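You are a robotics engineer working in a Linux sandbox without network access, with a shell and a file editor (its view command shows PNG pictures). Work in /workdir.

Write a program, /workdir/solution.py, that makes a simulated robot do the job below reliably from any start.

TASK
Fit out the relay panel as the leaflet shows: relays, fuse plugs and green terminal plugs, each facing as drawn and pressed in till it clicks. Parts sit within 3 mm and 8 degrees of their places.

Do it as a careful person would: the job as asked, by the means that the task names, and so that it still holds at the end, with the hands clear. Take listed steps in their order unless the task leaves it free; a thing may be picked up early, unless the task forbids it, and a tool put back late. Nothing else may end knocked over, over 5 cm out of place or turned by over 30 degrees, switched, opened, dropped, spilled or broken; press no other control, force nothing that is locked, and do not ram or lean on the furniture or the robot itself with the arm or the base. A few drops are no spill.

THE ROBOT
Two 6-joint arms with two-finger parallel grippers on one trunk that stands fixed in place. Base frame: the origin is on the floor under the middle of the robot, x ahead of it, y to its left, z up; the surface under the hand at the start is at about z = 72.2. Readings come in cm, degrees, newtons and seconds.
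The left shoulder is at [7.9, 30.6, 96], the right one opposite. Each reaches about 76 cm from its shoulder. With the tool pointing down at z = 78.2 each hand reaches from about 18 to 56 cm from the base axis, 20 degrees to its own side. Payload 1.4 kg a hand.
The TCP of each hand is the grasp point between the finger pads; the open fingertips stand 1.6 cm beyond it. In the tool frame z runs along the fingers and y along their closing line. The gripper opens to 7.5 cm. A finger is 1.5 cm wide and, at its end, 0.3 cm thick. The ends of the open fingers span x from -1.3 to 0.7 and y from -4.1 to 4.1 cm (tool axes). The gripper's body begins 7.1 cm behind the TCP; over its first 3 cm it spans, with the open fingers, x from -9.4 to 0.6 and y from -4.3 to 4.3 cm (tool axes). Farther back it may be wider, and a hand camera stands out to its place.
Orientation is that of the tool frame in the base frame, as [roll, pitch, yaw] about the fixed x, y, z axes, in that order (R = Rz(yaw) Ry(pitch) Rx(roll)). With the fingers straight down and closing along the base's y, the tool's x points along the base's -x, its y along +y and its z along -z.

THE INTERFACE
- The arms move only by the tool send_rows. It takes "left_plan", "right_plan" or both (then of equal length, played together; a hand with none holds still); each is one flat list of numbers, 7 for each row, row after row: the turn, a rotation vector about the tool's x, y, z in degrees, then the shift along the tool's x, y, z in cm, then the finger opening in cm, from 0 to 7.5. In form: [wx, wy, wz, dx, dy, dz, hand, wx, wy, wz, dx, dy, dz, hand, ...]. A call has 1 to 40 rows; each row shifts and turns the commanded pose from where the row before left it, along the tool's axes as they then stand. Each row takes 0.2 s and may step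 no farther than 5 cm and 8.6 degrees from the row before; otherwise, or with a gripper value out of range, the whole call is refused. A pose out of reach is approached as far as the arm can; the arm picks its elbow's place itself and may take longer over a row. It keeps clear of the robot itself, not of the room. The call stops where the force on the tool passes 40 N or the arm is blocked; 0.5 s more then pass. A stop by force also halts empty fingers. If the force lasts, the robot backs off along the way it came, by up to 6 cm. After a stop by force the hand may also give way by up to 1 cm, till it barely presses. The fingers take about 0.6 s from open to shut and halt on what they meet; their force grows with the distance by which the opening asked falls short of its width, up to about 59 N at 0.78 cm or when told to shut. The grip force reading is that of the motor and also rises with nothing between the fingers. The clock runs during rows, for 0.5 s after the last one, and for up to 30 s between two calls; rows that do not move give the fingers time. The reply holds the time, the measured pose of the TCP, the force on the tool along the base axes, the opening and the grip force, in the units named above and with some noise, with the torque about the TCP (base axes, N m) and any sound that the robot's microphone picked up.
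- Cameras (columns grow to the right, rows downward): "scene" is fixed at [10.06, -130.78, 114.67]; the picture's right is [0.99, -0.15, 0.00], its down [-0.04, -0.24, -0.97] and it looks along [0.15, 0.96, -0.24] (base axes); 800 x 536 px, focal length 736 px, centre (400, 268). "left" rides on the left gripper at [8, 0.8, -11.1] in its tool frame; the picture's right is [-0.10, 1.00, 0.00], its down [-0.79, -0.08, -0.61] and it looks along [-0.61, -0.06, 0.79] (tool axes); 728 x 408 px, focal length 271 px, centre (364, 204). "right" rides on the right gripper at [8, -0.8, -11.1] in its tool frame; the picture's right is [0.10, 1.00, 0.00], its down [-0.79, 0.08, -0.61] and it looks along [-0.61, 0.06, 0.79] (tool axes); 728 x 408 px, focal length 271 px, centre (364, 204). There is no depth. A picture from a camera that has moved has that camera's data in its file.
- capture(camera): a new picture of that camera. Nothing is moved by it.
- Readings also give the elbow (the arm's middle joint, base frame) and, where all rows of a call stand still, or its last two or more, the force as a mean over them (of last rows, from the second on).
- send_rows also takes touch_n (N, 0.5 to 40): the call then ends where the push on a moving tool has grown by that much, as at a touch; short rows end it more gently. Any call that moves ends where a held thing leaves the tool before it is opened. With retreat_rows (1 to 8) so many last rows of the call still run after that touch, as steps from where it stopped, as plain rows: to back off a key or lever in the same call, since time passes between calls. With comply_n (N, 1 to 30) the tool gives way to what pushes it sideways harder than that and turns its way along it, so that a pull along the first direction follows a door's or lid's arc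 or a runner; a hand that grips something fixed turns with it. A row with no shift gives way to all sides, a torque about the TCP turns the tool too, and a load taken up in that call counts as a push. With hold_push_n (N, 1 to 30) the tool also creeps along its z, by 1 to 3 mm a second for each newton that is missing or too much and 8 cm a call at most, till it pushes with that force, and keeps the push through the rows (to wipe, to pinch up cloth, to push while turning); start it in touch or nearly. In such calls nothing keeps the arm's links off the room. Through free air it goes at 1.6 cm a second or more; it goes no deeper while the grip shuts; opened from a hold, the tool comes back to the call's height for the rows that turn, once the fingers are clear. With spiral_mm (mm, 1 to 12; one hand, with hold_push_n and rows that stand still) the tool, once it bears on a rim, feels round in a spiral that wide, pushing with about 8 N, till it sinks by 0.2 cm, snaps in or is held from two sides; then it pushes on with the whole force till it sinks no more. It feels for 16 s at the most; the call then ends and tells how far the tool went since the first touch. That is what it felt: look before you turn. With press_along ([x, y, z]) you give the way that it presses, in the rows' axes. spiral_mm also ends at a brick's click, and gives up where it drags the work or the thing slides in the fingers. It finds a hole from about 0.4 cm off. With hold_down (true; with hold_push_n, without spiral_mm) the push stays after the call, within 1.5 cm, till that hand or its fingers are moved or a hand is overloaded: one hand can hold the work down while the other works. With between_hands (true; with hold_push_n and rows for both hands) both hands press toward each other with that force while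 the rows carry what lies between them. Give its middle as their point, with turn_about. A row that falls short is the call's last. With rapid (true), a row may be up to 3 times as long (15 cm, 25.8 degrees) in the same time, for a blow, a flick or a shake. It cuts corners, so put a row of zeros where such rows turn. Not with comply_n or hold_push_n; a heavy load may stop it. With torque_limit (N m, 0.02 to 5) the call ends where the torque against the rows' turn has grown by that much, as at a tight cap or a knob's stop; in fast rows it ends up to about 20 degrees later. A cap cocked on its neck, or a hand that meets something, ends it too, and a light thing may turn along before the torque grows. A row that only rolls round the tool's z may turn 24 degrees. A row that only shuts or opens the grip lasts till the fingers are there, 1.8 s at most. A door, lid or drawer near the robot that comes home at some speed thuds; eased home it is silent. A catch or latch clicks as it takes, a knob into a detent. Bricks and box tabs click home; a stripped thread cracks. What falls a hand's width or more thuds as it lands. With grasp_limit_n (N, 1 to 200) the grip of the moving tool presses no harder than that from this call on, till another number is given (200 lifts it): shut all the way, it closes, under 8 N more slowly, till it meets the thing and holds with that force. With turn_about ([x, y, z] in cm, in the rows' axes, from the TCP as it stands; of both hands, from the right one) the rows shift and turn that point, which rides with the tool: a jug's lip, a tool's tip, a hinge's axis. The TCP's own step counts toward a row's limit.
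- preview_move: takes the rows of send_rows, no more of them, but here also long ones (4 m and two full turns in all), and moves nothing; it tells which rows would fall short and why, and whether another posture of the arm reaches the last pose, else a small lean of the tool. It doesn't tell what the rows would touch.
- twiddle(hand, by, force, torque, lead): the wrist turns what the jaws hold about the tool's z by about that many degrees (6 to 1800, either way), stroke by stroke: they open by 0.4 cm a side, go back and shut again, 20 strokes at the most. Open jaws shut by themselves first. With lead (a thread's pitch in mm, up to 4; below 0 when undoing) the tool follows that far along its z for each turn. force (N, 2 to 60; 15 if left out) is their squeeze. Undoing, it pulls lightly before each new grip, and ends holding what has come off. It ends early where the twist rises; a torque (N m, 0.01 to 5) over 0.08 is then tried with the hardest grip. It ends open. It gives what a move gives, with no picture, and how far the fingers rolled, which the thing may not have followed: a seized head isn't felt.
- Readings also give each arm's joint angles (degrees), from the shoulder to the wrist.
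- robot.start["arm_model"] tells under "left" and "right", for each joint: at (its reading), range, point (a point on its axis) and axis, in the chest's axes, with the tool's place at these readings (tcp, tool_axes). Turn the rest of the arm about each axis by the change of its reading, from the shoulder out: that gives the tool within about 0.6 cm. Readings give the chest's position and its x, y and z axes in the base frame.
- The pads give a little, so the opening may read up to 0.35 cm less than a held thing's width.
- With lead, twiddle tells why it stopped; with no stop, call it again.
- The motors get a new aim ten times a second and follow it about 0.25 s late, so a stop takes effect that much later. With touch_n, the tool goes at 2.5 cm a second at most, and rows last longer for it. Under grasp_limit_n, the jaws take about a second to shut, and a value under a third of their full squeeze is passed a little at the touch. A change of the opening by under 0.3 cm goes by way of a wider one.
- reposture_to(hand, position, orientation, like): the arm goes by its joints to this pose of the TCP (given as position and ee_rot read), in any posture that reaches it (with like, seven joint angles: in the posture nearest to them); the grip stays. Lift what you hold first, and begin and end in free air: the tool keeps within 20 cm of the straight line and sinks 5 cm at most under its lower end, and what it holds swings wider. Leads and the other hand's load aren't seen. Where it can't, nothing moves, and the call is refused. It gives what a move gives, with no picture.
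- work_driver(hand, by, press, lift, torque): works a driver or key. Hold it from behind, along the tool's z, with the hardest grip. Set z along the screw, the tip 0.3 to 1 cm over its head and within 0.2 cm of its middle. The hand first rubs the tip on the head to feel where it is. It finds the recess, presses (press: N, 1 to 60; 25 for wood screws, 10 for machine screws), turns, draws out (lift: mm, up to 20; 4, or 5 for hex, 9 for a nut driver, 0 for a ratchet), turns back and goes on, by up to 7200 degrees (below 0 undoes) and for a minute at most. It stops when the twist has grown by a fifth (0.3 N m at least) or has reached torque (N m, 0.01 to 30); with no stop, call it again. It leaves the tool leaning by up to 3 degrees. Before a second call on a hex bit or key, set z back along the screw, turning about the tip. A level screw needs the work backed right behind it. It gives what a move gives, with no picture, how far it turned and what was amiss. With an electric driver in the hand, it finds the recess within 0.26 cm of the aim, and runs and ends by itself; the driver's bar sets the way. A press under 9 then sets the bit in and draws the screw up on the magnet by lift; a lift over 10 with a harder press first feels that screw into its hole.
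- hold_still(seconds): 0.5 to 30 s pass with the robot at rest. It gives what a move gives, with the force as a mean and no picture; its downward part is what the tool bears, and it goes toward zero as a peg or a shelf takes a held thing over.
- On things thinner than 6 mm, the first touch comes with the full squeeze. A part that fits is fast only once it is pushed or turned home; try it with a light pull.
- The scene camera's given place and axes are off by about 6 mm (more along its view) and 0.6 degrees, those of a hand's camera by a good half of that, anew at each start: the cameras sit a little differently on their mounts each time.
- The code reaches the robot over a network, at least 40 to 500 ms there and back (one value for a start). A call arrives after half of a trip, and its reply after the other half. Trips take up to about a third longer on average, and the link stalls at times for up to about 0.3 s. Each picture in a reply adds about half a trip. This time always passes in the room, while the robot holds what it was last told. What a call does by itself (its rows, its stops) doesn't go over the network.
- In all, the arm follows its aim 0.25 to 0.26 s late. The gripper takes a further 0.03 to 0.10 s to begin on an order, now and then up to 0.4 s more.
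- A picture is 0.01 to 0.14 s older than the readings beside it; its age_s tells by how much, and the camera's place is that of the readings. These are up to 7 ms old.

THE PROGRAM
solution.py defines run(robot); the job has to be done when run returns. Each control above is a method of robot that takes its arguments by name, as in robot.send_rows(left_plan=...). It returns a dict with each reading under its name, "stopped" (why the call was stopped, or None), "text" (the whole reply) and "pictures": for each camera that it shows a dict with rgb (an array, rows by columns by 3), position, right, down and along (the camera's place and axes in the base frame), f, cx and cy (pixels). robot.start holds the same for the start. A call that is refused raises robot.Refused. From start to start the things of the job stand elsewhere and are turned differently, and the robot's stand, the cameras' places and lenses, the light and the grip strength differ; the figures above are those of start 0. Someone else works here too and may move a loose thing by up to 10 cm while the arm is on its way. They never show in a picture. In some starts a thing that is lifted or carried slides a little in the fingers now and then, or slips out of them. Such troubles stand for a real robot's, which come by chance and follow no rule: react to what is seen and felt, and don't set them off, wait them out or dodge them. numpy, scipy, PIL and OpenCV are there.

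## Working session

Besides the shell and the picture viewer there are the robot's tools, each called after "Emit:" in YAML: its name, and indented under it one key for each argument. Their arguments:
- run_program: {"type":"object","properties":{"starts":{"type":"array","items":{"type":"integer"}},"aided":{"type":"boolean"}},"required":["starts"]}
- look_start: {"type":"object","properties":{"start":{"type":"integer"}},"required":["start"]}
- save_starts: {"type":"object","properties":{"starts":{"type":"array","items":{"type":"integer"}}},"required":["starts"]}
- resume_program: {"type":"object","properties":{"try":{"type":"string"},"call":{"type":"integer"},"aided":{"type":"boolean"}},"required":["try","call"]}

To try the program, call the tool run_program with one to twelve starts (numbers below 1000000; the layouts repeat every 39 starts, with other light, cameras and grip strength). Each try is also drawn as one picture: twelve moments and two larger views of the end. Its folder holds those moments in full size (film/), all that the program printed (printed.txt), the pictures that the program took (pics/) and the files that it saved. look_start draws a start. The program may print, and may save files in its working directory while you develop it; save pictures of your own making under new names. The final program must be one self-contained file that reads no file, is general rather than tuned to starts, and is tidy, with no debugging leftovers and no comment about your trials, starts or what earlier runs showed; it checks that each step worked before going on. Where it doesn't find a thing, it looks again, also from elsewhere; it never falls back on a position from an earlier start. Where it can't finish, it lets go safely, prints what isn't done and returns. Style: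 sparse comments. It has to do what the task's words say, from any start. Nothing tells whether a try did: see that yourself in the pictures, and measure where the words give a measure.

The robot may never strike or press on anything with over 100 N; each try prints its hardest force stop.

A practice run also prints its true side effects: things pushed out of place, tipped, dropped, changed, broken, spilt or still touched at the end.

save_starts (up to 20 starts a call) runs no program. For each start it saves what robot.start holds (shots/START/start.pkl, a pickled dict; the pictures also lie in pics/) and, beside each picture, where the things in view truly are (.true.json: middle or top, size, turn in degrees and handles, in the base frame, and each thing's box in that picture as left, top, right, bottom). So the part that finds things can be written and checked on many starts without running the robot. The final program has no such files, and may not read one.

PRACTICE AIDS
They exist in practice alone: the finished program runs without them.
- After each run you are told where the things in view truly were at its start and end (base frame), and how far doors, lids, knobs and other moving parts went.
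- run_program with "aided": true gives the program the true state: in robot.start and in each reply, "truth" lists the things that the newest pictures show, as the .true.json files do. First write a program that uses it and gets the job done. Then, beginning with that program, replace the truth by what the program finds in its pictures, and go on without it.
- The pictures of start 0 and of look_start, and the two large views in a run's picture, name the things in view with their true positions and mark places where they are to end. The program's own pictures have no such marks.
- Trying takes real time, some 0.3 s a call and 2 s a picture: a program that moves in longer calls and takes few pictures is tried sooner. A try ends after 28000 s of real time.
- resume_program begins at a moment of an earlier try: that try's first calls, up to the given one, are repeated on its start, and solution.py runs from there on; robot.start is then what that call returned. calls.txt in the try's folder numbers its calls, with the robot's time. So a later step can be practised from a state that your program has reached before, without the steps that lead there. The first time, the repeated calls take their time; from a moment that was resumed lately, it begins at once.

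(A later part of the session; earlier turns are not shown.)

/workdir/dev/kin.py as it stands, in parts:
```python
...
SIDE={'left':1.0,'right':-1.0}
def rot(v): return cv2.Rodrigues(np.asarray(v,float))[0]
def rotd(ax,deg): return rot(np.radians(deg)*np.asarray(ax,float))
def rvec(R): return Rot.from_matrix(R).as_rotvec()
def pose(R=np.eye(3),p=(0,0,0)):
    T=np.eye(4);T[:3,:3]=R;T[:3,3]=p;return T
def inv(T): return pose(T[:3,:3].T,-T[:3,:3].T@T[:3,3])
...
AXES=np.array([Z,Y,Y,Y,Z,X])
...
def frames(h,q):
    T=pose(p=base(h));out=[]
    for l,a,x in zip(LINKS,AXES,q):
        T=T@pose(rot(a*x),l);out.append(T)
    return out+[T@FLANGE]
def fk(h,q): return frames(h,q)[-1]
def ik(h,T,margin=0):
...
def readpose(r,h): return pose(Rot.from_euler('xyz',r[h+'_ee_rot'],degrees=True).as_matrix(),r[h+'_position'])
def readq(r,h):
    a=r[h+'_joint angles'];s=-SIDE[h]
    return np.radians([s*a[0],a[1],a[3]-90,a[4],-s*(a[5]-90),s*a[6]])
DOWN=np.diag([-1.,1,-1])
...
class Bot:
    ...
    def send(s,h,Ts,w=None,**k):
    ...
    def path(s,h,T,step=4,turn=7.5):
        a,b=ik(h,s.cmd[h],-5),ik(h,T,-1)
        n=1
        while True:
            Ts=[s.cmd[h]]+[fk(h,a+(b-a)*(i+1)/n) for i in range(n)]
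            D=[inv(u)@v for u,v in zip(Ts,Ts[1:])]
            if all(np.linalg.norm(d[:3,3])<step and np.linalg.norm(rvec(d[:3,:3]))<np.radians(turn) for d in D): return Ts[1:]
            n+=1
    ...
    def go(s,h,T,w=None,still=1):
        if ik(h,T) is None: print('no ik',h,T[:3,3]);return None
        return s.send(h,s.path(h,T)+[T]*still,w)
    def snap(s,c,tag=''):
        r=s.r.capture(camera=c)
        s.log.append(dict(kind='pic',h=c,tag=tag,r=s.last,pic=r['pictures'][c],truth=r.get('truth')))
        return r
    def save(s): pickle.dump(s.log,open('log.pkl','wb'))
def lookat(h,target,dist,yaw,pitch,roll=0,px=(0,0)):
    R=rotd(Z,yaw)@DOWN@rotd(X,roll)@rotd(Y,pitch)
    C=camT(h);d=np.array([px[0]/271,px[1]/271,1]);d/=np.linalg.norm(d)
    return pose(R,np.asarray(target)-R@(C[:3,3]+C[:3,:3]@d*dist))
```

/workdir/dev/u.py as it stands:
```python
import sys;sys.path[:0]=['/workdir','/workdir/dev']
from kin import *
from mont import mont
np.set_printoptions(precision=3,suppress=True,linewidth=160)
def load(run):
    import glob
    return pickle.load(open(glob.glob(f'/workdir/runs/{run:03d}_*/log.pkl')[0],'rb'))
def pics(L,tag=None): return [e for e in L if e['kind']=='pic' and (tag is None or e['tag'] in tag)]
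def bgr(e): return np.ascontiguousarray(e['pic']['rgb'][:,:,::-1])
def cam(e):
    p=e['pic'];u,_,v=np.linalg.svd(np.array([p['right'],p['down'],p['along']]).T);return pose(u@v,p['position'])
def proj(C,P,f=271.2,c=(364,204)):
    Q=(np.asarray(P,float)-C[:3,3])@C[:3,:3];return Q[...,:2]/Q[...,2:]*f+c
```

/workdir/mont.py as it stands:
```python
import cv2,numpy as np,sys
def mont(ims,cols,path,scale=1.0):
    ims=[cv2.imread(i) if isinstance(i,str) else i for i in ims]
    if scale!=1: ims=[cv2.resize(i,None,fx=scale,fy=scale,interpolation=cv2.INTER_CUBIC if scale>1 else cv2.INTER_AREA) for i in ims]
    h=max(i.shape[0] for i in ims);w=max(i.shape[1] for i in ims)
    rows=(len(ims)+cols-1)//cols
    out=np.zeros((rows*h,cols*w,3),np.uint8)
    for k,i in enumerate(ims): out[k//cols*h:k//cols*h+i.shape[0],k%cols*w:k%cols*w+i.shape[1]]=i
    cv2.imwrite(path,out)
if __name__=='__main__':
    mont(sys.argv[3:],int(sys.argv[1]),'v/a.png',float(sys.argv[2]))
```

View /workdir/v/a.png

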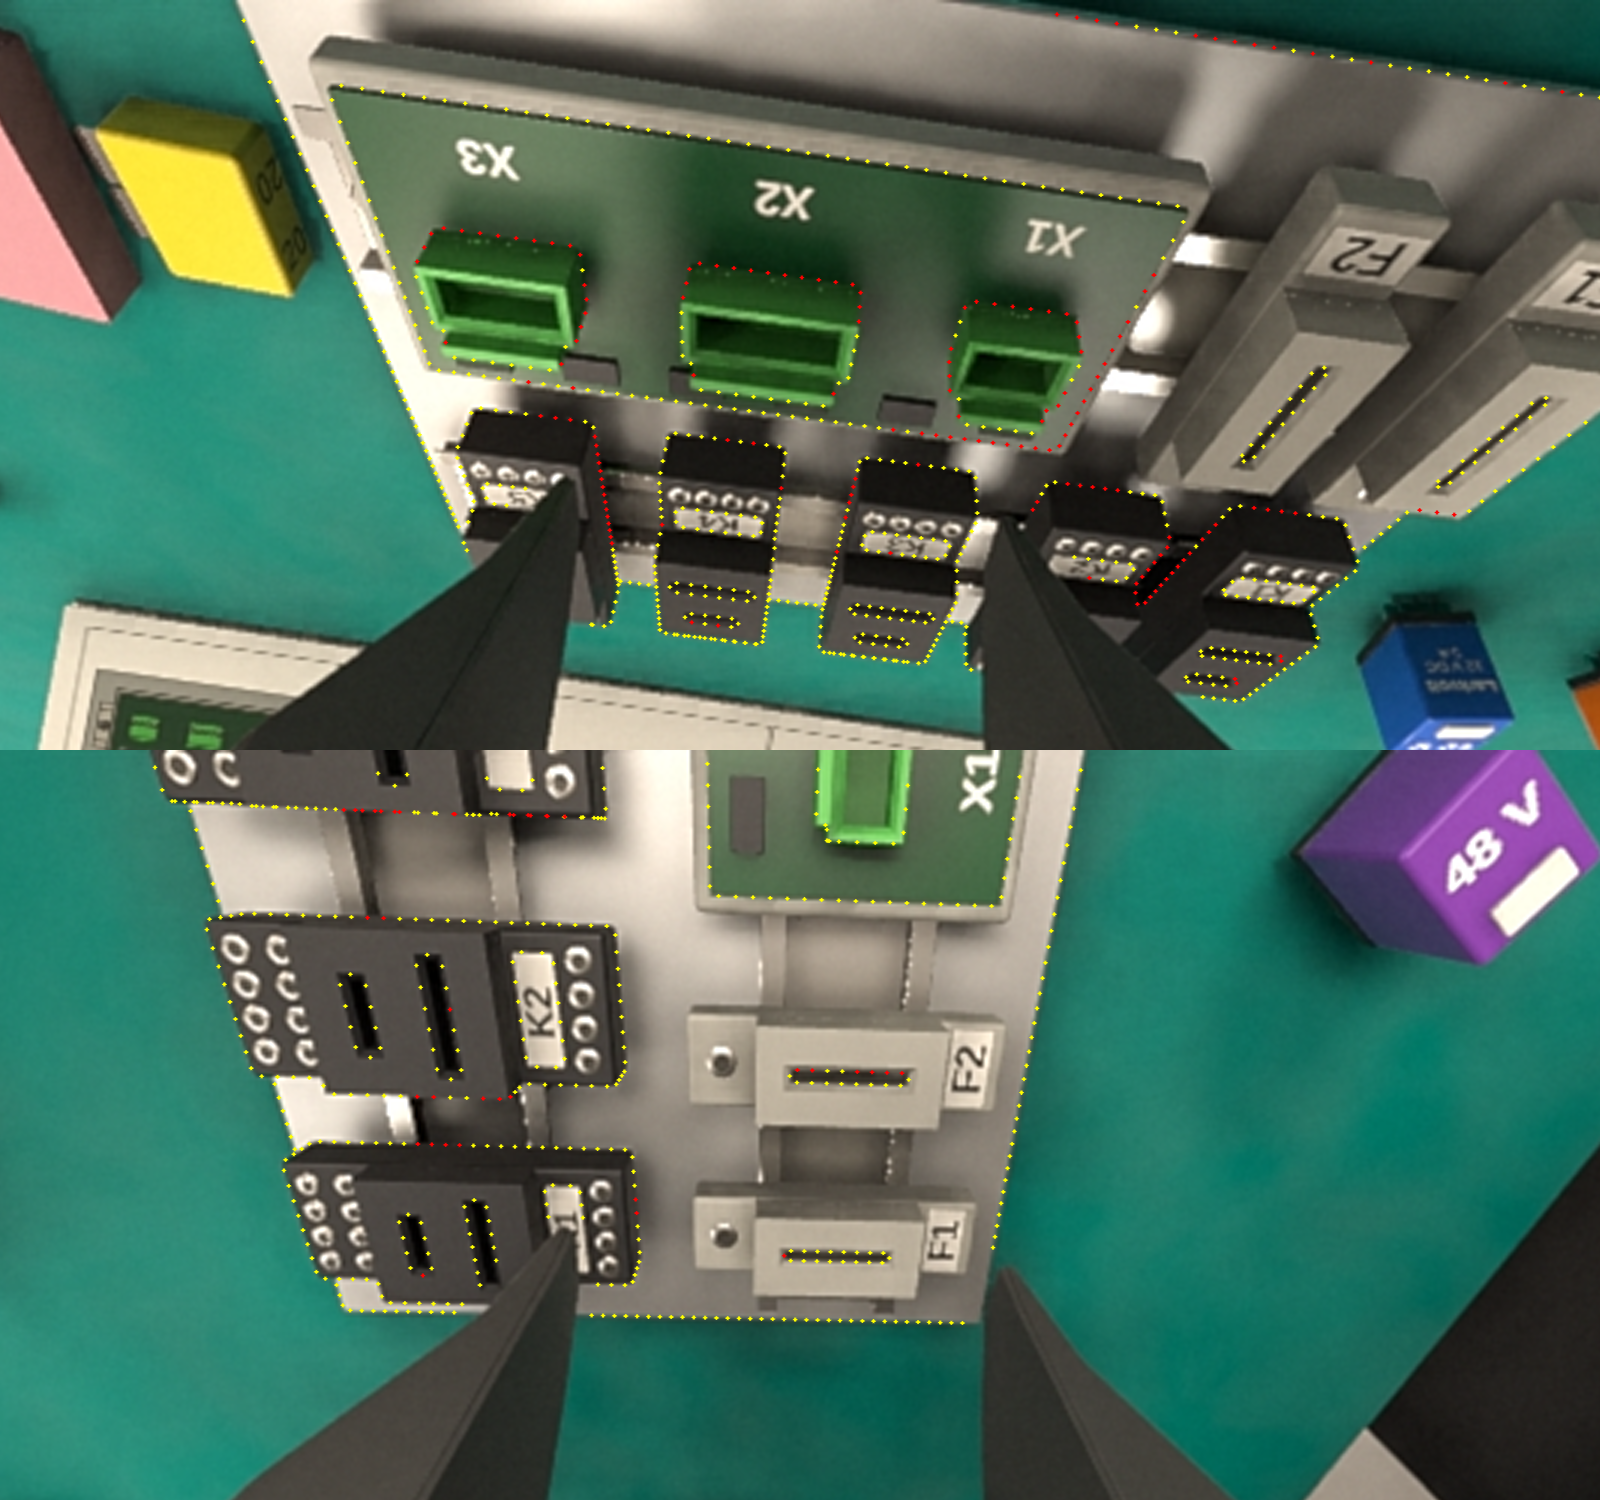

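```bash
cd /workdir; cat > dev/kerr.py <<'E'
from u import *
from scipy.optimize import least_squares
L=load(4);E=[e for e in pics(L,['panel','close']) if e['h']=='right'];Cp,_=pickle.load(open('dev/camp2.pkl','rb'))
T0=pose(rotd(Z,-77),(39.9,-9,72.2));h='right'
cm=[];last=None
for e in L:
    if e['kind']=='move' and e['h']==h:last=e['cmd']
    if any(e is x for x in E):cm.append(last)
Q=np.array([ik(h,readpose(e['r'],h),-5) for e in E]);QC=np.array([ik(h,c) for c in cm])
mounts=[inv(readpose(e['r'],h))@cam(e) for e in E];print(np.mean(mounts,0)[:3],np.std(mounts,0)[:3,3])
Mt=mounts[0]
def grav(q):
    F=frames(h,q);ms=[(1,1.47,(0,0,13)),(2,.98,(12,0,5.4)),(3,.47,(6,0,0)),(4,.4,(3.5,0,0)),(5,.65,(7,0,0))]
    return np.array([sum(np.cross((F[k]@[*c,1])[:3]-F[j][:3,3],[0,0,-.0981*m])@(F[j][:3,:3]@AXES[j]) for k,m,c in ms if k>=j) for j in range(6)])
G=np.array([grav(q) for q in Q]);lag=np.degrees(QC-Q)
print(np.c_[np.degrees(Q),lag,G[:,1:5]].round(2))
def res(x,use):
    out=[]
    for i,q in enumerate(Q):
        dq=x[:6]+use[0]*x[6:12]*G[i]+use[1]*x[12:18]*np.tanh(G[i]/.1)+use[2]*x[18:24]*np.sign(lag[i])
        T=fk(h,q+np.radians(dq))@Mt@pose(rot(np.radians(x[24:27])),x[27:30])
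        W=pose(p=x[31:34])@T0@pose(rotd(Z,x[30]))@Cp[i]
        tp=np.r_[0,0,14,1]
        out+=[*np.degrees(rvec(W[:3,:3]@T[:3,:3].T))*.3,*(W@tp-T@tp)[:3]]
    return np.r_[out,x[:24]*.01,x[24:27]*.1,x[27:30]*.1,x[30]*.1,x[31:34]]
for use in((0,0,0),(1,0,0),(1,1,0),(1,0,1),(1,1,1)):
    s=least_squares(res,np.zeros(34),args=(use,));r=s.fun[:-34].reshape(-1,6)
    print(use,r.std(0)/[.3,.3,.3,1,1,1]);print(s.x[:30].reshape(-1,6),s.x[30:])
print(r/[.3,.3,.3,1,1,1])
E
python3 dev/kerr.py
```

```text
[[  0.096  -0.787  -0.609   7.985]
 [  0.995   0.077   0.058  -0.797]
 [  0.001  -0.612   0.791 -11.156]] [0.051 0.078 0.027]
[[ 30.71  37.59  -6.82  59.65   0.65  16.81  -0.44   1.43  -1.65  -0.21  -0.65   0.46   9.93   4.84  -0.01  -0.01]
 [ 36.41  13.73  35.4   19.    -9.11  21.08   0.34  -0.78   0.17  -0.64  -0.68   0.65   6.8    4.82   0.6    0.09]
 [ 22.95  42.85 -14.14  66.49   7.11  51.75  -0.28   1.54  -1.24   0.6    0.82   0.5   10.43   4.75  -0.15  -0.07]
 [ 27.21  33.05   3.21  55.19   0.57  96.5    0.19  -1.58   0.71  -0.57  -0.57   0.9    9.23   4.67  -0.04  -0.01]
 [ 35.85  51.93 -30.25  76.23  -3.37 -22.91   0.3    1.45  -1.23   1.03  -0.66  -0.61  11.34   4.77  -0.22   0.03]
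 [ 41.22  44.55 -13.37  65.71  -7.73 -57.46   0.11  -1.62   0.53  -0.56  -0.8   -0.81  10.51   4.65  -0.19   0.08]
 [ 22.48  29.78   9.77  47.32  18.7  -76.24   0.03  -1.27   0.34  -0.45   0.81  -0.48   8.84   4.69   0.09  -0.19]
 [ 36.08  30.82   4.19  54.48   0.68 -98.11   0.11   1.04  -0.9    0.37  -0.68  -0.7    9.04   4.76   0.01  -0.01]
 [ 19.59  58.6  -27.96  73.52   1.09   5.51  -0.26   1.01   0.09  -0.35   0.54   0.6   11.59   4.46  -0.4   -0.01]
 [ 22.14  20.12  37.78   7.22  -3.4    7.93   0.04   0.24  -0.13   0.05  -0.47   0.41   7.31   4.43   0.68   0.03]
 [ 33.03  30.72  18.87  39.89  -0.56 -66.38   0.31   0.77  -0.14  -0.1    0.56  -0.29   8.47   4.21   0.01   0.01]
 [ 18.06  27.13  22.66  36.22 -14.07  76.68  -0.16   0.65   0.58  -0.45  -0.59   0.81   8.1    4.29   0.11   0.14]
 [ 26.28  61.55 -33.25  75.72   2.91  13.85   0.2    0.95  -0.3   -0.06   0.55  -0.81  11.85   4.51  -0.39  -0.03]
 [ 32.01  22.51  33.07  10.37  -7.44  17.04   0.26   0.48   0.4   -0.59  -0.58   0.54   7.74   4.54   0.66   0.07]
 [ 41.38  34.95  10.99  42.94  -0.47 -58.02   0.34   0.99   0.13   0.     0.47  -0.25   9.17   4.39   0.03   0.  ]
 [ 27.64  29.2   19.4   39.8  -14.54  86.73  -0.13   0.93  -0.02   0.03  -0.45   0.69   8.36   4.28   0.04   0.15]
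 [ 45.14  28.91  21.57  17.47 -13.55  30.27   0.13   1.08   0.27  -0.82   0.51  -0.48   8.79   4.75   0.6    0.13]
 [ 51.87  44.79  -6.52  50.72  -0.53 -47.24   0.28   0.88   0.27  -0.14   0.53  -0.62  10.56   4.68   0.03   0.01]
 [ 40.44  35.91   7.52  48.36 -14.31  99.98  -0.03   0.9    0.57  -0.5   -0.44   0.79   9.31   4.41  -0.05   0.14]
 [ 38.88  40.33   1.6   24.28 -11.08  24.17  -0.24   1.24   0.3   -0.56   0.54  -0.66  10.57   5.17   0.65   0.1 ]
 [ 45.15  59.18 -34.25  64.04  -0.63 -53.95   0.24   1.12   0.43  -0.52   0.63  -0.66  12.15   4.98   0.03   0.01]
 [ 34.9   49.58 -17.37  58.03 -14.32  94.13  -0.21   1.     0.65  -0.64  -0.63   0.73  11.17   4.81  -0.01   0.14]
 [ 31.28  35.82   9.67  19.75  -8.21  17.    -0.03   1.38   0.16  -0.67   0.6   -0.36   9.94   5.06   0.68   0.08]
 [ 38.85  50.99 -18.03  55.99  -0.6  -60.26   0.3    1.32  -0.55   0.28   0.6   -0.59  11.32   4.83   0.03   0.01]
 [ 27.59  44.42  -7.76  51.51 -14.42  86.53  -0.17   1.42  -0.24  -0.04  -0.56   0.8   10.6    4.75   0.05   0.15]
 [ 21.9   32.75  15.36  16.22  -4.3    8.46  -0.12   1.39  -0.08  -0.38   0.61  -0.5    9.48   4.96   0.7    0.04]
 [ 30.6   45.37  -8.04  51.88  -0.42 -68.61   0.34   1.03   0.47  -0.69   0.42  -0.46  10.64   4.7    0.02   0.  ]
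 [ 18.5   41.3   -2.94  47.18 -14.08  77.18  -0.18   1.41   0.64  -0.69  -0.6    0.74  10.28   4.77   0.12   0.14]]
(0, 0, 0) [0.223 0.198 0.182 0.105 0.15  0.109]
[[-0.866  0.903 -0.163  3.137 -1.757 -0.466]
 [-0.     0.    -0.    -0.     0.    -0.   ]
 [ 0.     0.    -0.     0.    -0.     0.   ]
 [-0.     0.     0.     0.    -0.    -0.   ]
 [ 0.417  0.195  0.111  0.112  0.108  0.139]] [-0.851 -0.984 -0.595  0.222]
(1, 0, 0) [0.251 0.218 0.179 0.108 0.171 0.072]
[[-0.869  3.171 -1.961  2.906 -1.75  -0.504]
 [ 0.    -0.159  0.281 -0.061 -0.525  0.   ]
 [ 0.    -0.    -0.    -0.    -0.    -0.   ]
 [-0.    -0.    -0.    -0.    -0.    -0.   ]
 [ 0.434  0.223  0.132  0.111  0.153  0.09 ]] [-0.811 -0.818 -0.493  0.002]
(1, 1, 0) [0.25  0.209 0.181 0.099 0.171 0.071]
[[-0.868  1.613 -1.136  2.95  -1.733 -0.46 ]
 [ 0.    -0.163  0.332 -0.707 -2.954  0.   ]
 [-0.     1.613 -1.136  0.337  0.324  0.   ]
 [ 0.     0.     0.     0.     0.    -0.   ]
 [ 0.491  0.203  0.119  0.105  0.144  0.083]] [-0.86  -0.803 -0.483  0.01 ]
(1, 0, 1) [0.237 0.255 0.131 0.079 0.131 0.049]
[[-0.823  3.516 -2.384  3.045 -1.691 -0.635]
 [ 0.    -0.17   0.301  0.043 -2.348  0.   ]
 [-0.    -0.    -0.     0.     0.     0.   ]
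 [-0.269 -0.074  0.043 -0.    -0.197  0.043]
 [ 0.429  0.248  0.148  0.115  0.251  0.168]] [-0.663 -0.692 -0.417  0.02 ]
(1, 1, 1) [0.236 0.246 0.13  0.073 0.132 0.049]
[[-0.824  1.77  -1.301  3.071 -1.684 -0.616]
 [-0.    -0.172  0.338 -0.404 -5.295  0.   ]
 [-0.     1.769 -1.301  0.231  0.432  0.   ]
 [-0.264 -0.08   0.039  0.011 -0.184  0.049]
 [ 0.479  0.229  0.135  0.111  0.244  0.159]] [-0.686 -0.684 -0.412  0.026]
[[-0.302 -0.287 -0.083  0.033 -0.099  0.01 ]
 [ 0.228 -0.598  0.29   0.013 -0.067 -0.087]
 [-0.172 -0.057 -0.09   0.016  0.026  0.065]
 [-0.291 -0.167  0.126 -0.045  0.002 -0.002]
 [-0.227 -0.074 -0.038  0.068  0.042 -0.005]
 [-0.113  0.085 -0.039  0.091 -0.034 -0.03 ]
 [-0.21  -0.292  0.109 -0.058  0.223  0.008]
 [ 0.019 -0.039  0.081 -0.016 -0.026  0.018]
 [ 0.131  0.027 -0.215  0.123  0.149  0.077]
 [ 0.081 -0.349  0.193 -0.111  0.15  -0.075]
 [ 0.249 -0.111 -0.022 -0.122  0.062 -0.025]
 [ 0.39  -0.236 -0.062 -0.056  0.223  0.019]
 [-0.215  0.014 -0.088  0.043  0.141  0.048]
 [-0.07  -0.282  0.335 -0.016  0.007 -0.055]
 [-0.065 -0.184 -0.015  0.037 -0.081 -0.004]
 [ 0.17  -0.007 -0.032 -0.027  0.001  0.008]
 [-0.017  0.024  0.254  0.014 -0.125 -0.064]
 [-0.425 -0.138 -0.045  0.19  -0.276 -0.071]
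 [-0.294 -0.027  0.008  0.071 -0.244  0.02 ]
 [-0.106  0.088 -0.015  0.1   -0.113 -0.019]
 [-0.533  0.331 -0.043  0.139 -0.084 -0.084]
 [-0.315  0.389 -0.12   0.112 -0.09   0.037]
 [ 0.056  0.062 -0.078  0.07   0.021  0.035]
 [-0.231  0.384 -0.006  0.051 -0.004 -0.05 ]
 [ 0.003  0.43  -0.089  0.012  0.038  0.044]
 [ 0.295 -0.028 -0.118 -0.078  0.141  0.014]
 [ 0.199  0.402 -0.081  0.018  0.153  0.039]
 [ 0.323  0.204 -0.1    0.012  0.273  0.104]]
```

```bash
cd /workdir; cat > dev/e2.py <<'E'
def run(robot):
    b=Bot(robot)
    G=np.array([33,-6,86.])
    b.go('right',pose(DOWN,G),7.5)
    def view(h,tgt,dist,yaw,pitch,tag,px=(0,-70),roll=0):
        T=lookat(h,tgt,dist,yaw,pitch,roll,px=px)
        if ik(h,T,2) is None: print('skip',h,tag,yaw,pitch);return
        b.go(h,T,still=2)
    view('left',G+[1,0,0],19,-90,-65,'grip',px=(0,-115))
    for yaw,w in ((0,7.5),(0,0),(-45,0),(-45,4),(30,4),(60,4),(90,4),(90,0),(90,7.5),(120,4),(150,4),(150,0)):
        b.go('right',pose(rotd(Z,yaw)@DOWN,G),w,still=4);b.snap('left','grip')
    b.go('left',pose(DOWN,(35,50,86)))
    b.go('right',pose(DOWN,(35,-40,90)))
    for h,p in (('left',(42,40,80)),('right',(62,-46,82))):
        R=DOWN if h=='left' else DOWN@rotd(Y,-25)
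        for w in (7.5,6,4.5,3,1.5,0):
            b.go(h,pose(R,p),w,still=4);b.snap(h,'own')
    b.go('right',pose(DOWN,(38,-15,88)))
    q=ik('right',b.cmd['right'])
    for d in [0]*3+[.5*i for i in range(1,9)]+[4]*3+[4-.5*i for i in range(1,13)]+[-2]*3+[4,4,4,4,-2,-2,-2,-2]:
        b.send('right',[fk('right',q+np.radians(d)*np.array([1,1,-1,1,1,1]))]) if np.linalg.norm(fk('right',q+np.radians(d)*np.array([1,1,-1,1,1,1]))[:3,3]-b.cmd['right'][:3,3])<2 else b.go('right',fk('right',q+np.radians(d)*np.array([1,1,-1,1,1,1])),still=0)
        print(d,(np.degrees(ik('right',readpose(b.last,'right'))-q)*[1,1,-1,1,1,1]).round(2))
    b.save()
    print('\n'*30)
E
cat dev/kin.py dev/e2.py > solution.py
```

```text
(no output)
```

Emit:
run_program:
  starts: [0]
  aided: true

```text
start 0: the program ran to its end; ended at 96 s after 90 calls; force stops 1, the hardest at 40 N; side effects: none; picture: runs/005_start0/film.png
truly, at the start (base frame, cm): relay panel middle [39.9, -9.0, 74.2], turned -77.0 degrees; orange relay middle [40.7, 16.5, 74.4], turned 85.0 degrees; blue relay middle [26.2, 32.8, 75.1], turned -68.0 degrees; blue relay middle [42.1, 8.7, 74.4], turned -61.0 degrees; orange relay middle [55.9, 17.7, 74.4], turned -112.0 degrees; purple relay middle [25.3, -11.0, 74.4], turned -112.0 degrees; red fuse plug middle [21.4, -39.5, 72.8], turned 107.0 degrees; yellow fuse plug middle [40.1, -24.5, 72.8], turned 99.0 degrees; three way terminal plug middle [50.7, -41.0, 73.0], turned 171.0 degrees; five way terminal plug middle [41.6, -47.4, 73.0], turned -111.0 degrees; four way terminal plug middle [54.4, -35.5, 73.0], turned 164.0 degrees; fuse strip middle [41.3, -31.8, 72.9], turned -86.0 degrees; plug strip middle [32.5, -34.5, 72.9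], turned -90.0 degrees; relay strip middle [30.1, 23.1, 72.9], turned -68.0 degrees; leaflet middle [68.1, -12.2, 85.5], turned -81.0 degrees
truly, at the end (base frame, cm): relay panel middle [39.9, -9.0, 74.2], turned -77.0 degrees; orange relay middle [40.7, 16.5, 74.4], turned 85.0 degrees; blue relay middle [26.2, 32.8, 75.1], turned -68.0 degrees; blue relay middle [42.1, 8.7, 74.4], turned -61.0 degrees; orange relay middle [55.9, 17.7, 74.4], turned -112.0 degrees; purple relay middle [25.3, -11.0, 74.4], turned -112.0 degrees; red fuse plug middle [21.4, -39.5, 72.8], turned 107.0 degrees; yellow fuse plug middle [40.1, -24.5, 72.8], turned 99.0 degrees; three way terminal plug middle [50.7, -41.0, 73.0], turned 171.0 degrees; five way terminal plug middle [41.6, -47.4, 73.0], turned -111.0 degrees; four way terminal plug middle [54.4, -35.5, 73.0], turned 164.0 degrees; fuse strip middle [41.3, -31.8, 72.9], turned -86.0 degrees; relay strip middle [30.1, 23.1, 72.9], turned -68.0 degrees; plug strip middle [32.5, -34.5, 72.9], turned -90.0 degrees; leaflet middle [68.1, -12.2, 85.5], turned -81.0 degrees; banana plug middle [64.9, 22.4, 72.6], turned -175.0 degrees
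0 [16.87 42.93 72.64 14.35 -5.53 75.47]
0 [16.87 42.98 69.74 12.11 -5.53 75.51]
STOP stopped in row 1 (right hand): the force on the tool passed its limit at 40 N (the readings are from after the stop); the commanded pose is now the measured one
0 [16.88 44.31 63.38 12.22 -5.74 75.52]
0.5 [0.3  0.48 1.54 1.25 0.53 2.6 ]
1.0 [0.53 0.47 1.8  0.34 0.99 1.13]
1.5 [0.96 0.49 1.37 0.56 1.72 1.27]
2.0 [1.79 0.56 1.37 0.69 2.02 1.31]
2.5 [2.22 0.57 1.46 1.27 2.58 1.73]
3.0 [2.67 0.62 1.97 1.77 2.94 2.3 ]
3.5 [2.99 0.7  2.24 2.1  3.56 2.42]
4.0 [3.58 1.11 2.58 2.45 4.01 3.02]
4 [3.58 1.28 2.78 2.64 4.09 3.22]
4 [3.58 1.28 2.8  2.66 4.09 3.22]
4 [3.59 1.31 2.84 2.68 4.1  3.23]
3.5 [3.4  1.27 2.88 2.71 3.96 3.23]
3.0 [3.15 1.24 2.81 2.58 3.92 3.08]
2.5 [2.7  1.28 2.96 2.42 3.56 3.03]
2.0 [2.13 1.25 2.83 2.   3.39 2.47]
1.5 [1.65 1.18 1.83 1.37 2.75 2.17]
1.0 [1.05 1.13 1.81 1.25 2.44 1.57]
0.5 [0.83 0.61 0.87 0.26 1.75 1.14]
0.0 [ 0.1   0.18  0.55 -0.07  1.55  0.71]
-0.5 [-0.44 -0.17  0.5  -0.29  1.01  0.16]
-1.0 [-0.84 -0.75 -0.32 -0.84  0.46 -0.45]
-1.5 [-1.33 -1.14 -0.52 -1.18 -0.06 -0.94]
-2.0 [-1.85 -1.62 -1.22 -1.76 -0.5  -1.56]
-2 [-1.86 -1.64 -1.21 -1.83 -0.53 -1.67]
-2 [-1.85 -1.66 -1.24 -1.84 -0.53 -1.67]
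-2 [-1.87 -1.67 -1.25 -1.84 -0.53 -1.68]
4 [4.13 1.34 2.77 2.09 3.74 2.97]
4 [4.13 1.33 3.02 2.76 3.97 3.57]
4 [4.12 1.4  3.18 2.94 4.01 3.55]
4 [4.12 1.43 3.23 2.96 4.01 3.56]
-2 [-1.77 -2.22 -1.59 -1.59 -0.36 -0.49]
-2 [-1.85 -2.32 -1.68 -2.21 -0.68 -1.08]
-2 [-1.84 -2.34 -1.71 -2.22 -0.68 -1.07]
-2 [-1.84 -2.34 -1.71 -2.22 -0.68 -1.07]
```

```bash
cd /workdir; head -8 runs/005_start0/printed.txt; python3 - <<'E'
import sys;sys.path.insert(0,'dev')
from u import *
L=load(5)
M=[e for e in L if e['kind']=='move']
for e in M[:3]+M[12:18]+M[21:32]:
    h=e['h'];print(h,e['r']['clock'],e['cmd'][:3,3].round(1),np.degrees(ik(h,e['cmd'],-9)).round(0),e['r'][h+'_position'],np.degrees(readq(e['r'],h)).round(0),e['r']['stopped'],[l for l in e['r']['text'].split('\n') if not l.startswith(('left_','right_','chest','clock','right joints','left joints'))])
mont([bgr(e)[::-1,::-1][150:,230:500].copy() for e in pics(L,['grip'])],4,'v/c.png',1.7)
E
```

```text
0 [16.87 42.93 72.64 14.35 -5.53 75.47]
0 [16.87 42.98 69.74 12.11 -5.53 75.51]
STOP stopped in row 1 (right hand): the force on the tool passed its limit at 40 N (the readings are from after the stop); the commanded pose is now the measured one
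0 [16.88 44.31 63.38 12.22 -5.74 75.52]
0.5 [0.3  0.48 1.54 1.25 0.53 2.6 ]
1.0 [0.53 0.47 1.8  0.34 0.99 1.13]
1.5 [0.96 0.49 1.37 0.56 1.72 1.27]
2.0 [1.79 0.56 1.37 0.69 2.02 1.31]
right 2.2 [33. -6. 86.] [37. 31.  2. 57.  0. 37.] [32.5, -5.83, 86.64] [38. 30.  2. 57.  0. 37.] None []
left 6.4 [33.7 -0.8 92.1] [-32.   9.  38.  -7. -50.  34.] [34.69, 0.45, 91.82] [-31.   8.  38.  -4. -46.  33.] None []
right 8.1 [33. -6. 86.] [37. 31.  2. 57.  0. 37.] [32.34, -6.45, 86.66] [38. 30.  2. 58. -0. 37.] None []
right 25.7 [33. -6. 86.] [  48.   22.   16.   52.    0. -102.] [32.16, -6.31, 86.34] [37. 29.  6. 56. -0. 44.] None ['right hand out of reach, approached as far as the arm can: row 1 (row 1: the arm would meet the other arm; short by 0.1 cm and 6.0 degrees)']
right 27.9 [33. -6. 86.] [  48.   22.   16.   52.    0. -102.] [32.14, -6.3, 86.34] [37. 29.  6. 56. -0. 44.] None []
left 32.1 [35. 50. 86.] [31. 30.  4. 56.  0. 31.] [34.99, 49.78, 86.32] [31. 29.  5. 55. -1. 31.] None []
right 34.4 [ 35. -40.  90.] [-17.  19.  11.  60.   0. -17.] [22.16, 4.01, 86.72] [ 59.  23.  12.  55.  -0. 116.] None ['right hand out of reach, approached as far as the arm can: row 8 (row 8: joint 6 at its end (1 is at the shoulder); short by 1.1 cm and 4.0 degrees)']
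left 36.6 [42. 40. 80.] [14. 41.  1. 48.  0. 14.] [41.4, 39.68, 80.43] [14. 40.  2. 48. -0. 14.] None []
left 38.6 [42. 40. 80.] [14. 41.  1. 48.  0. 14.] [41.58, 39.74, 80.52] [14. 40.  2. 48. -0. 14.] None []
left 46.7 [42. 40. 80.] [14. 41.  1. 48.  0. 14.] [41.63, 39.74, 80.51] [14. 40.  2. 48. -0. 14.] None []
right 50.1 [ 62. -46.  82.] [-17.  72. -62.  56.   7. -15.] [31.22, -21.8, 79.94] [ 24.  12.  46.  28. -24.  82.] None []
right 52.1 [ 62. -46.  82.] [-17.  72. -62.  56.   7. -15.] [31.11, -21.81, 79.88] [ 24.  12.  47.  28. -24.  82.] None []
right 54.1 [ 62. -46.  82.] [-17.  72. -62.  56.   7. -15.] [31.09, -21.83, 79.87] [ 24.  12.  47.  28. -24.  82.] None []
right 56.1 [ 62. -46.  82.] [-17.  72. -62.  56.   7. -15.] [31.09, -21.85, 79.86] [ 24.  12.  47.  28. -24.  83.] None []
right 58.1 [ 62. -46.  82.] [-17.  72. -62.  56.   7. -15.] [31.09, -21.88, 79.85] [ 24.  12.  47.  28. -24.  83.] None []
right 60.1 [ 62. -46.  82.] [-17.  72. -62.  56.   7. -15.] [31.08, -21.91, 79.85] [ 24.  12.  47.  28. -24.  83.] None []
right 62.9 [ 38. -15.  88.] [22. 30. -0. 60.  0. 22.] [48.19, 7.98, 85.86] [ 39.  72. -71.  79.  -6.  98.] None ['right hand out of reach, approached as far as the arm can: row 10 (row 10: joint 4 at its end (1 is at the shoulder); short by 2.0 cm and 1.0 degrees)']
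right 63.7 [ 38. -15.  88.] [22. 30. -0. 60. -0. 22.] [49.74, 9.29, 86.56] [ 39.  72. -71.  74.  -6.  98.] None []
right 64.5 [ 38. -15.  88.] [22. 30. -0. 60. -0. 22.] [49.74, 9.29, 85.18] [ 39.  73. -70.  72.  -6.  98.] None []
right 65.7 [ 38. -15.  88.] [22. 30. -0. 60. -0. 22.] [47.72, 7.57, 80.53] [ 39.  74. -64.  73.  -6.  98.] stopped in row 1 (right hand): the force on the tool passed its limit at 40 N (the readings are from after the stop); the commanded pose is now the measured one ['stops so far: 1, the hardest at 40 N', 'stopped in row 1 (right hand): the force on the tool passed its limit at 40 N (the readings are from after the stop); the commanded pose is now the measured one']
```

View /workdir/v/c.png

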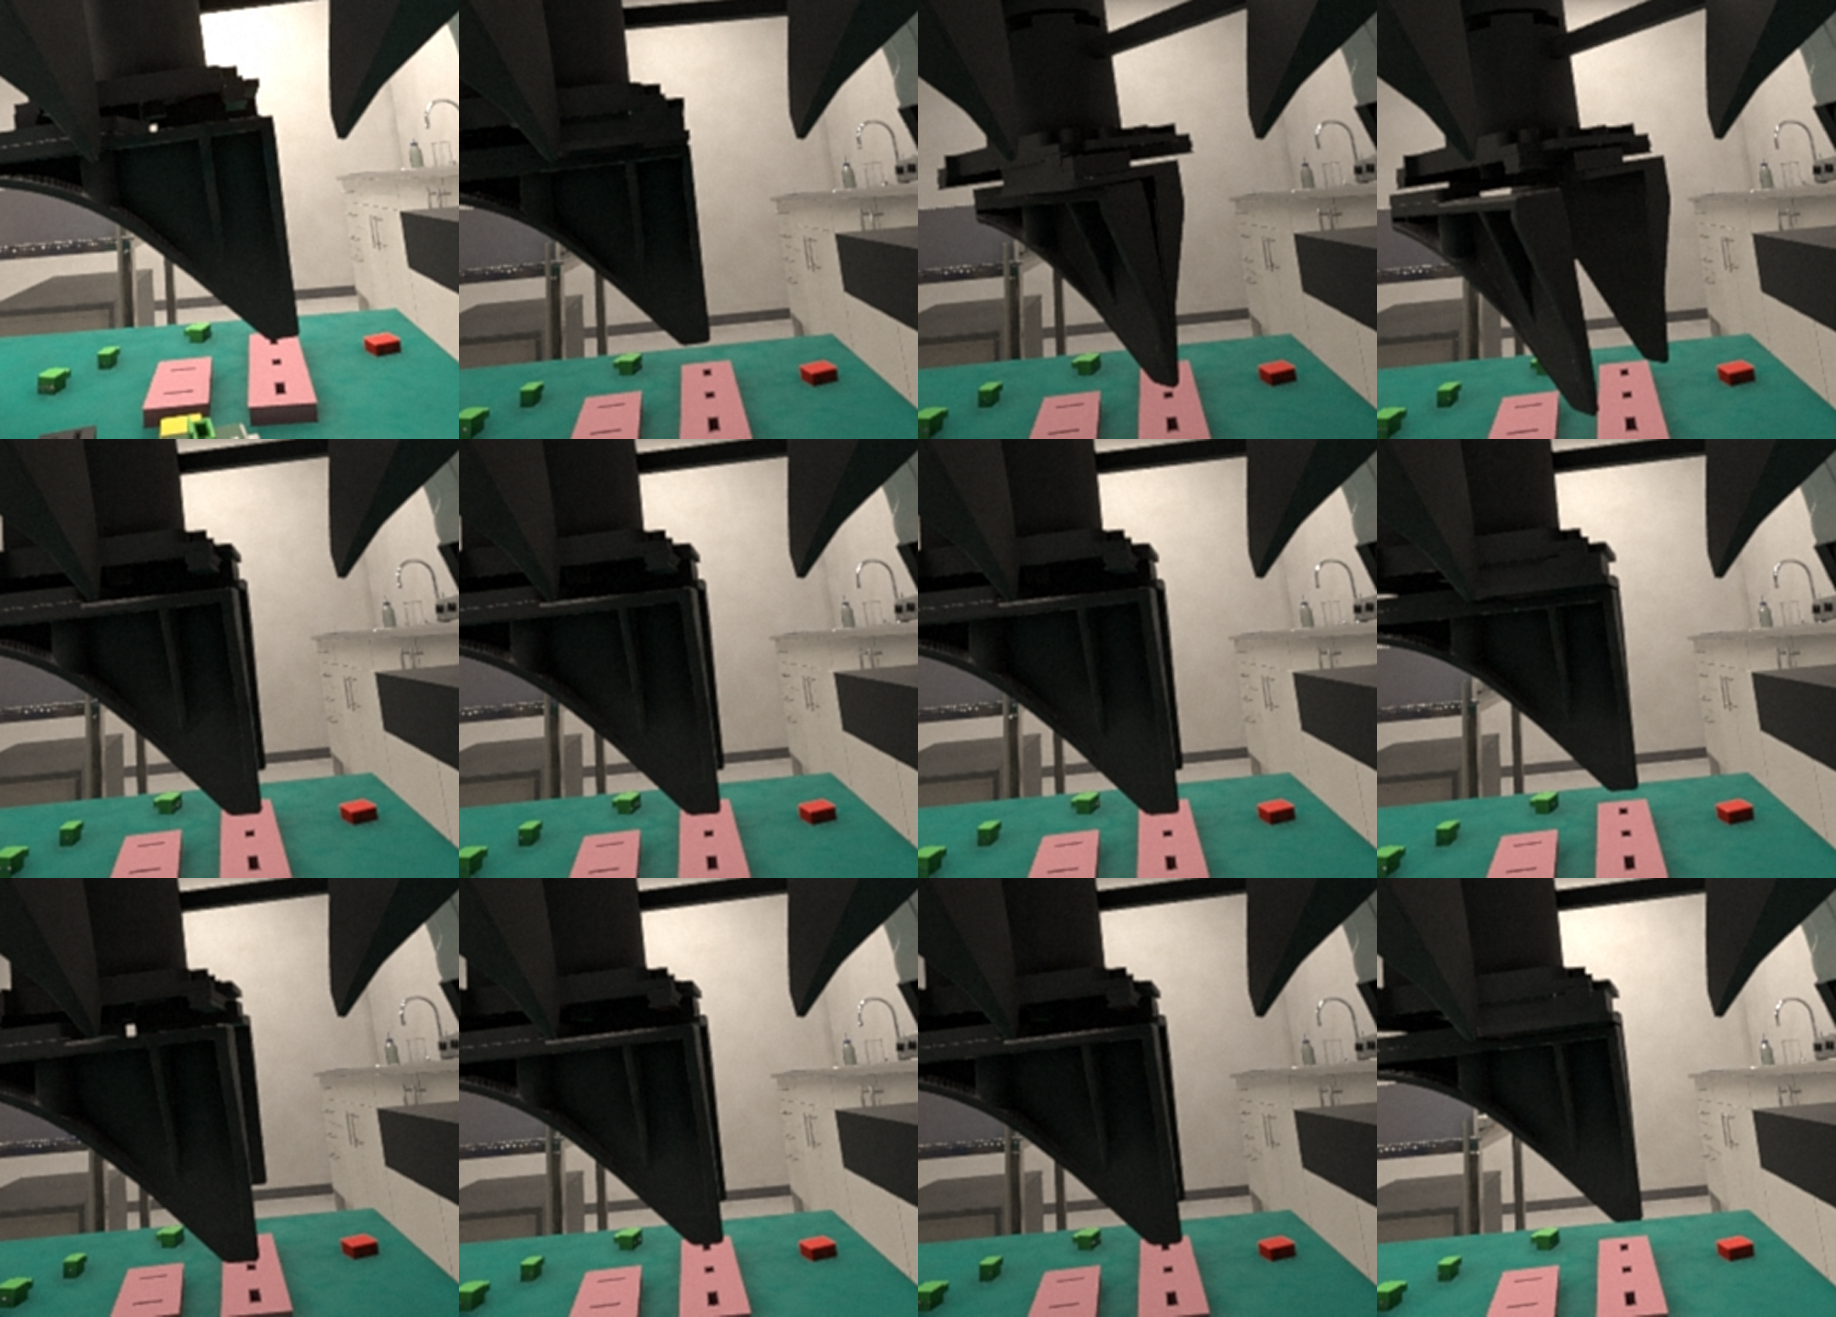

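```bash
cd /workdir; python3 - <<'E'
import sys;sys.path.insert(0,'dev')
from u import *
L=load(5)
for h in SIDE:
  E=[e for e in pics(L,['own']) if e['h']==h]
  Mt=inv(readpose(E[0]['r'],h))@cam(E[0]);print(Mt[:3,3],[e['r'][h+'_width'] for e in E])
  al=np.radians(np.arange(28,56,.1));s=np.arange(-.7,.7,.001)
  A,S=np.meshgrid(al,s,indexing='ij');uv=(proj(Mt,Mt[:3,3]+np.dstack([-np.sin(A),S,np.cos(A)]))-.5).astype(np.float32)
  R=[cv2.remap(bgr(e),uv,None,cv2.INTER_CUBIC) for e in E]
  if h=='left': mont([(255*(r/255)**.5).astype(np.uint8) for r in (R[0],R[3],R[5])],1,'v/a.png')
  for i in [*range(10,50,3),*range(50,280,15)]:
    out=[]
    for which in (0,1):
      rows=[];b=[]
      for e,r in zip(E[:5],R):
        w=e['r'][h+'_width'];g=r[i,:,1].astype(float)-r[i,:,2];m=(g<.5*np.percentile(g,85))&(r[i].max(1)<100)
        d=np.diff(np.r_[0,m,0].astype(int));runs=[(a,c) for a,c in zip(np.flatnonzero(d>0),np.flatnonzero(d<0)) if c-a>8]
        if len(runs)!=2: continue
        for sg,k in((-1,runs[0][1-which]),(1,runs[1][which])):
            rows.append([-sg,1,-.7+(k-.5)*.001]);b.append(sg*w/2)
      if len(b)<6: continue
      (e_,cy,rho),rs,*_=np.linalg.lstsq(np.array(rows),np.array(b),rcond=None)
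      out+=[Mt[0,3]-rho*np.sin(al[i]),e_,Mt[2,3]+rho*np.cos(al[i]),cy,np.sqrt(rs[0]/len(b))]
    if out and h=='left':print(round(np.degrees(al[i]),1),np.round(out,2))
E
```

```text
[  8.049   0.8   -11.141] [7.5, 6.0, 4.5, 3.0, 1.5, 0.0]
30.8 [0.52 0.07 1.49 0.53 0.01 0.76 0.26 1.09 0.48 0.01]
31.1 [0.44 0.04 1.47 0.52 0.01 0.75 0.3  0.96 0.48 0.01]
31.4 [0.34 0.04 1.48 0.52 0.01 0.74 0.33 0.83 0.48 0.01]
31.7 [0.25 0.04 1.49 0.52 0.01 0.75 0.35 0.67 0.48 0.01]
32.0 [0.15 0.04 1.5  0.52 0.01 0.76 0.37 0.53 0.48 0.01]
32.3 [0.05 0.05 1.51 0.52 0.01 0.74 0.4  0.42 0.48 0.01]
32.6 [-0.02  0.04  1.47  0.52  0.01  0.75  0.43  0.27  0.48  0.01]
32.9 [-0.14  0.05  1.51  0.52  0.01  0.76  0.45  0.12  0.48  0.01]
33.0 [-0.16  0.05  1.5   0.52  0.01  0.76  0.45  0.08  0.48  0.01]
34.5 [-0.6   0.06  1.45  0.52  0.01  0.73  0.57 -0.49  0.48  0.01]
36.0 [-0.86  0.06  1.12  0.52  0.01  0.71  0.68 -1.04  0.49  0.01]
37.5 [-1.13  0.06  0.82  0.51  0.01  0.72  0.81 -1.59  0.49  0.01]
39.0 [-1.42  0.06  0.55  0.51  0.    0.72  1.02 -2.09  0.49  0.01]
40.5 [-1.64  0.06  0.21  0.51  0.01  0.67  1.23 -2.51  0.5   0.01]
42.0 [-1.94  0.08 -0.05  0.51  0.01  0.68  1.41 -2.96  0.5   0.01]
43.5 [-2.17  0.09 -0.37  0.5   0.01  0.68  1.58 -3.37  0.5   0.01]
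45.0 [-2.43  0.11 -0.66  0.51  0.01  0.66  1.76 -3.76  0.5   0.01]
46.5 [-2.67  0.12 -0.97  0.5   0.01  0.66  1.91 -4.13  0.5   0.01]
48.0 [-2.93  0.13 -1.25  0.5   0.01  0.66  2.07 -4.49  0.51  0.01]
49.5 [-3.23  0.15 -1.51  0.5   0.01  0.7   2.19 -4.86  0.51  0.01]
51.0 [-3.48  0.17 -1.8   0.51  0.01  0.66  2.33 -5.16  0.53  0.01]
52.5 [-3.74  0.18 -2.09  0.51  0.01  0.39  2.57 -5.27  0.57  0.05]
54.0 [-4.    0.21 -2.39  0.5   0.01  0.24  2.67 -5.47  0.58  0.09]
[  8.014  -0.695 -11.176] [7.5, 6.0, 4.5, 3.0, 1.5, 0.0]
```

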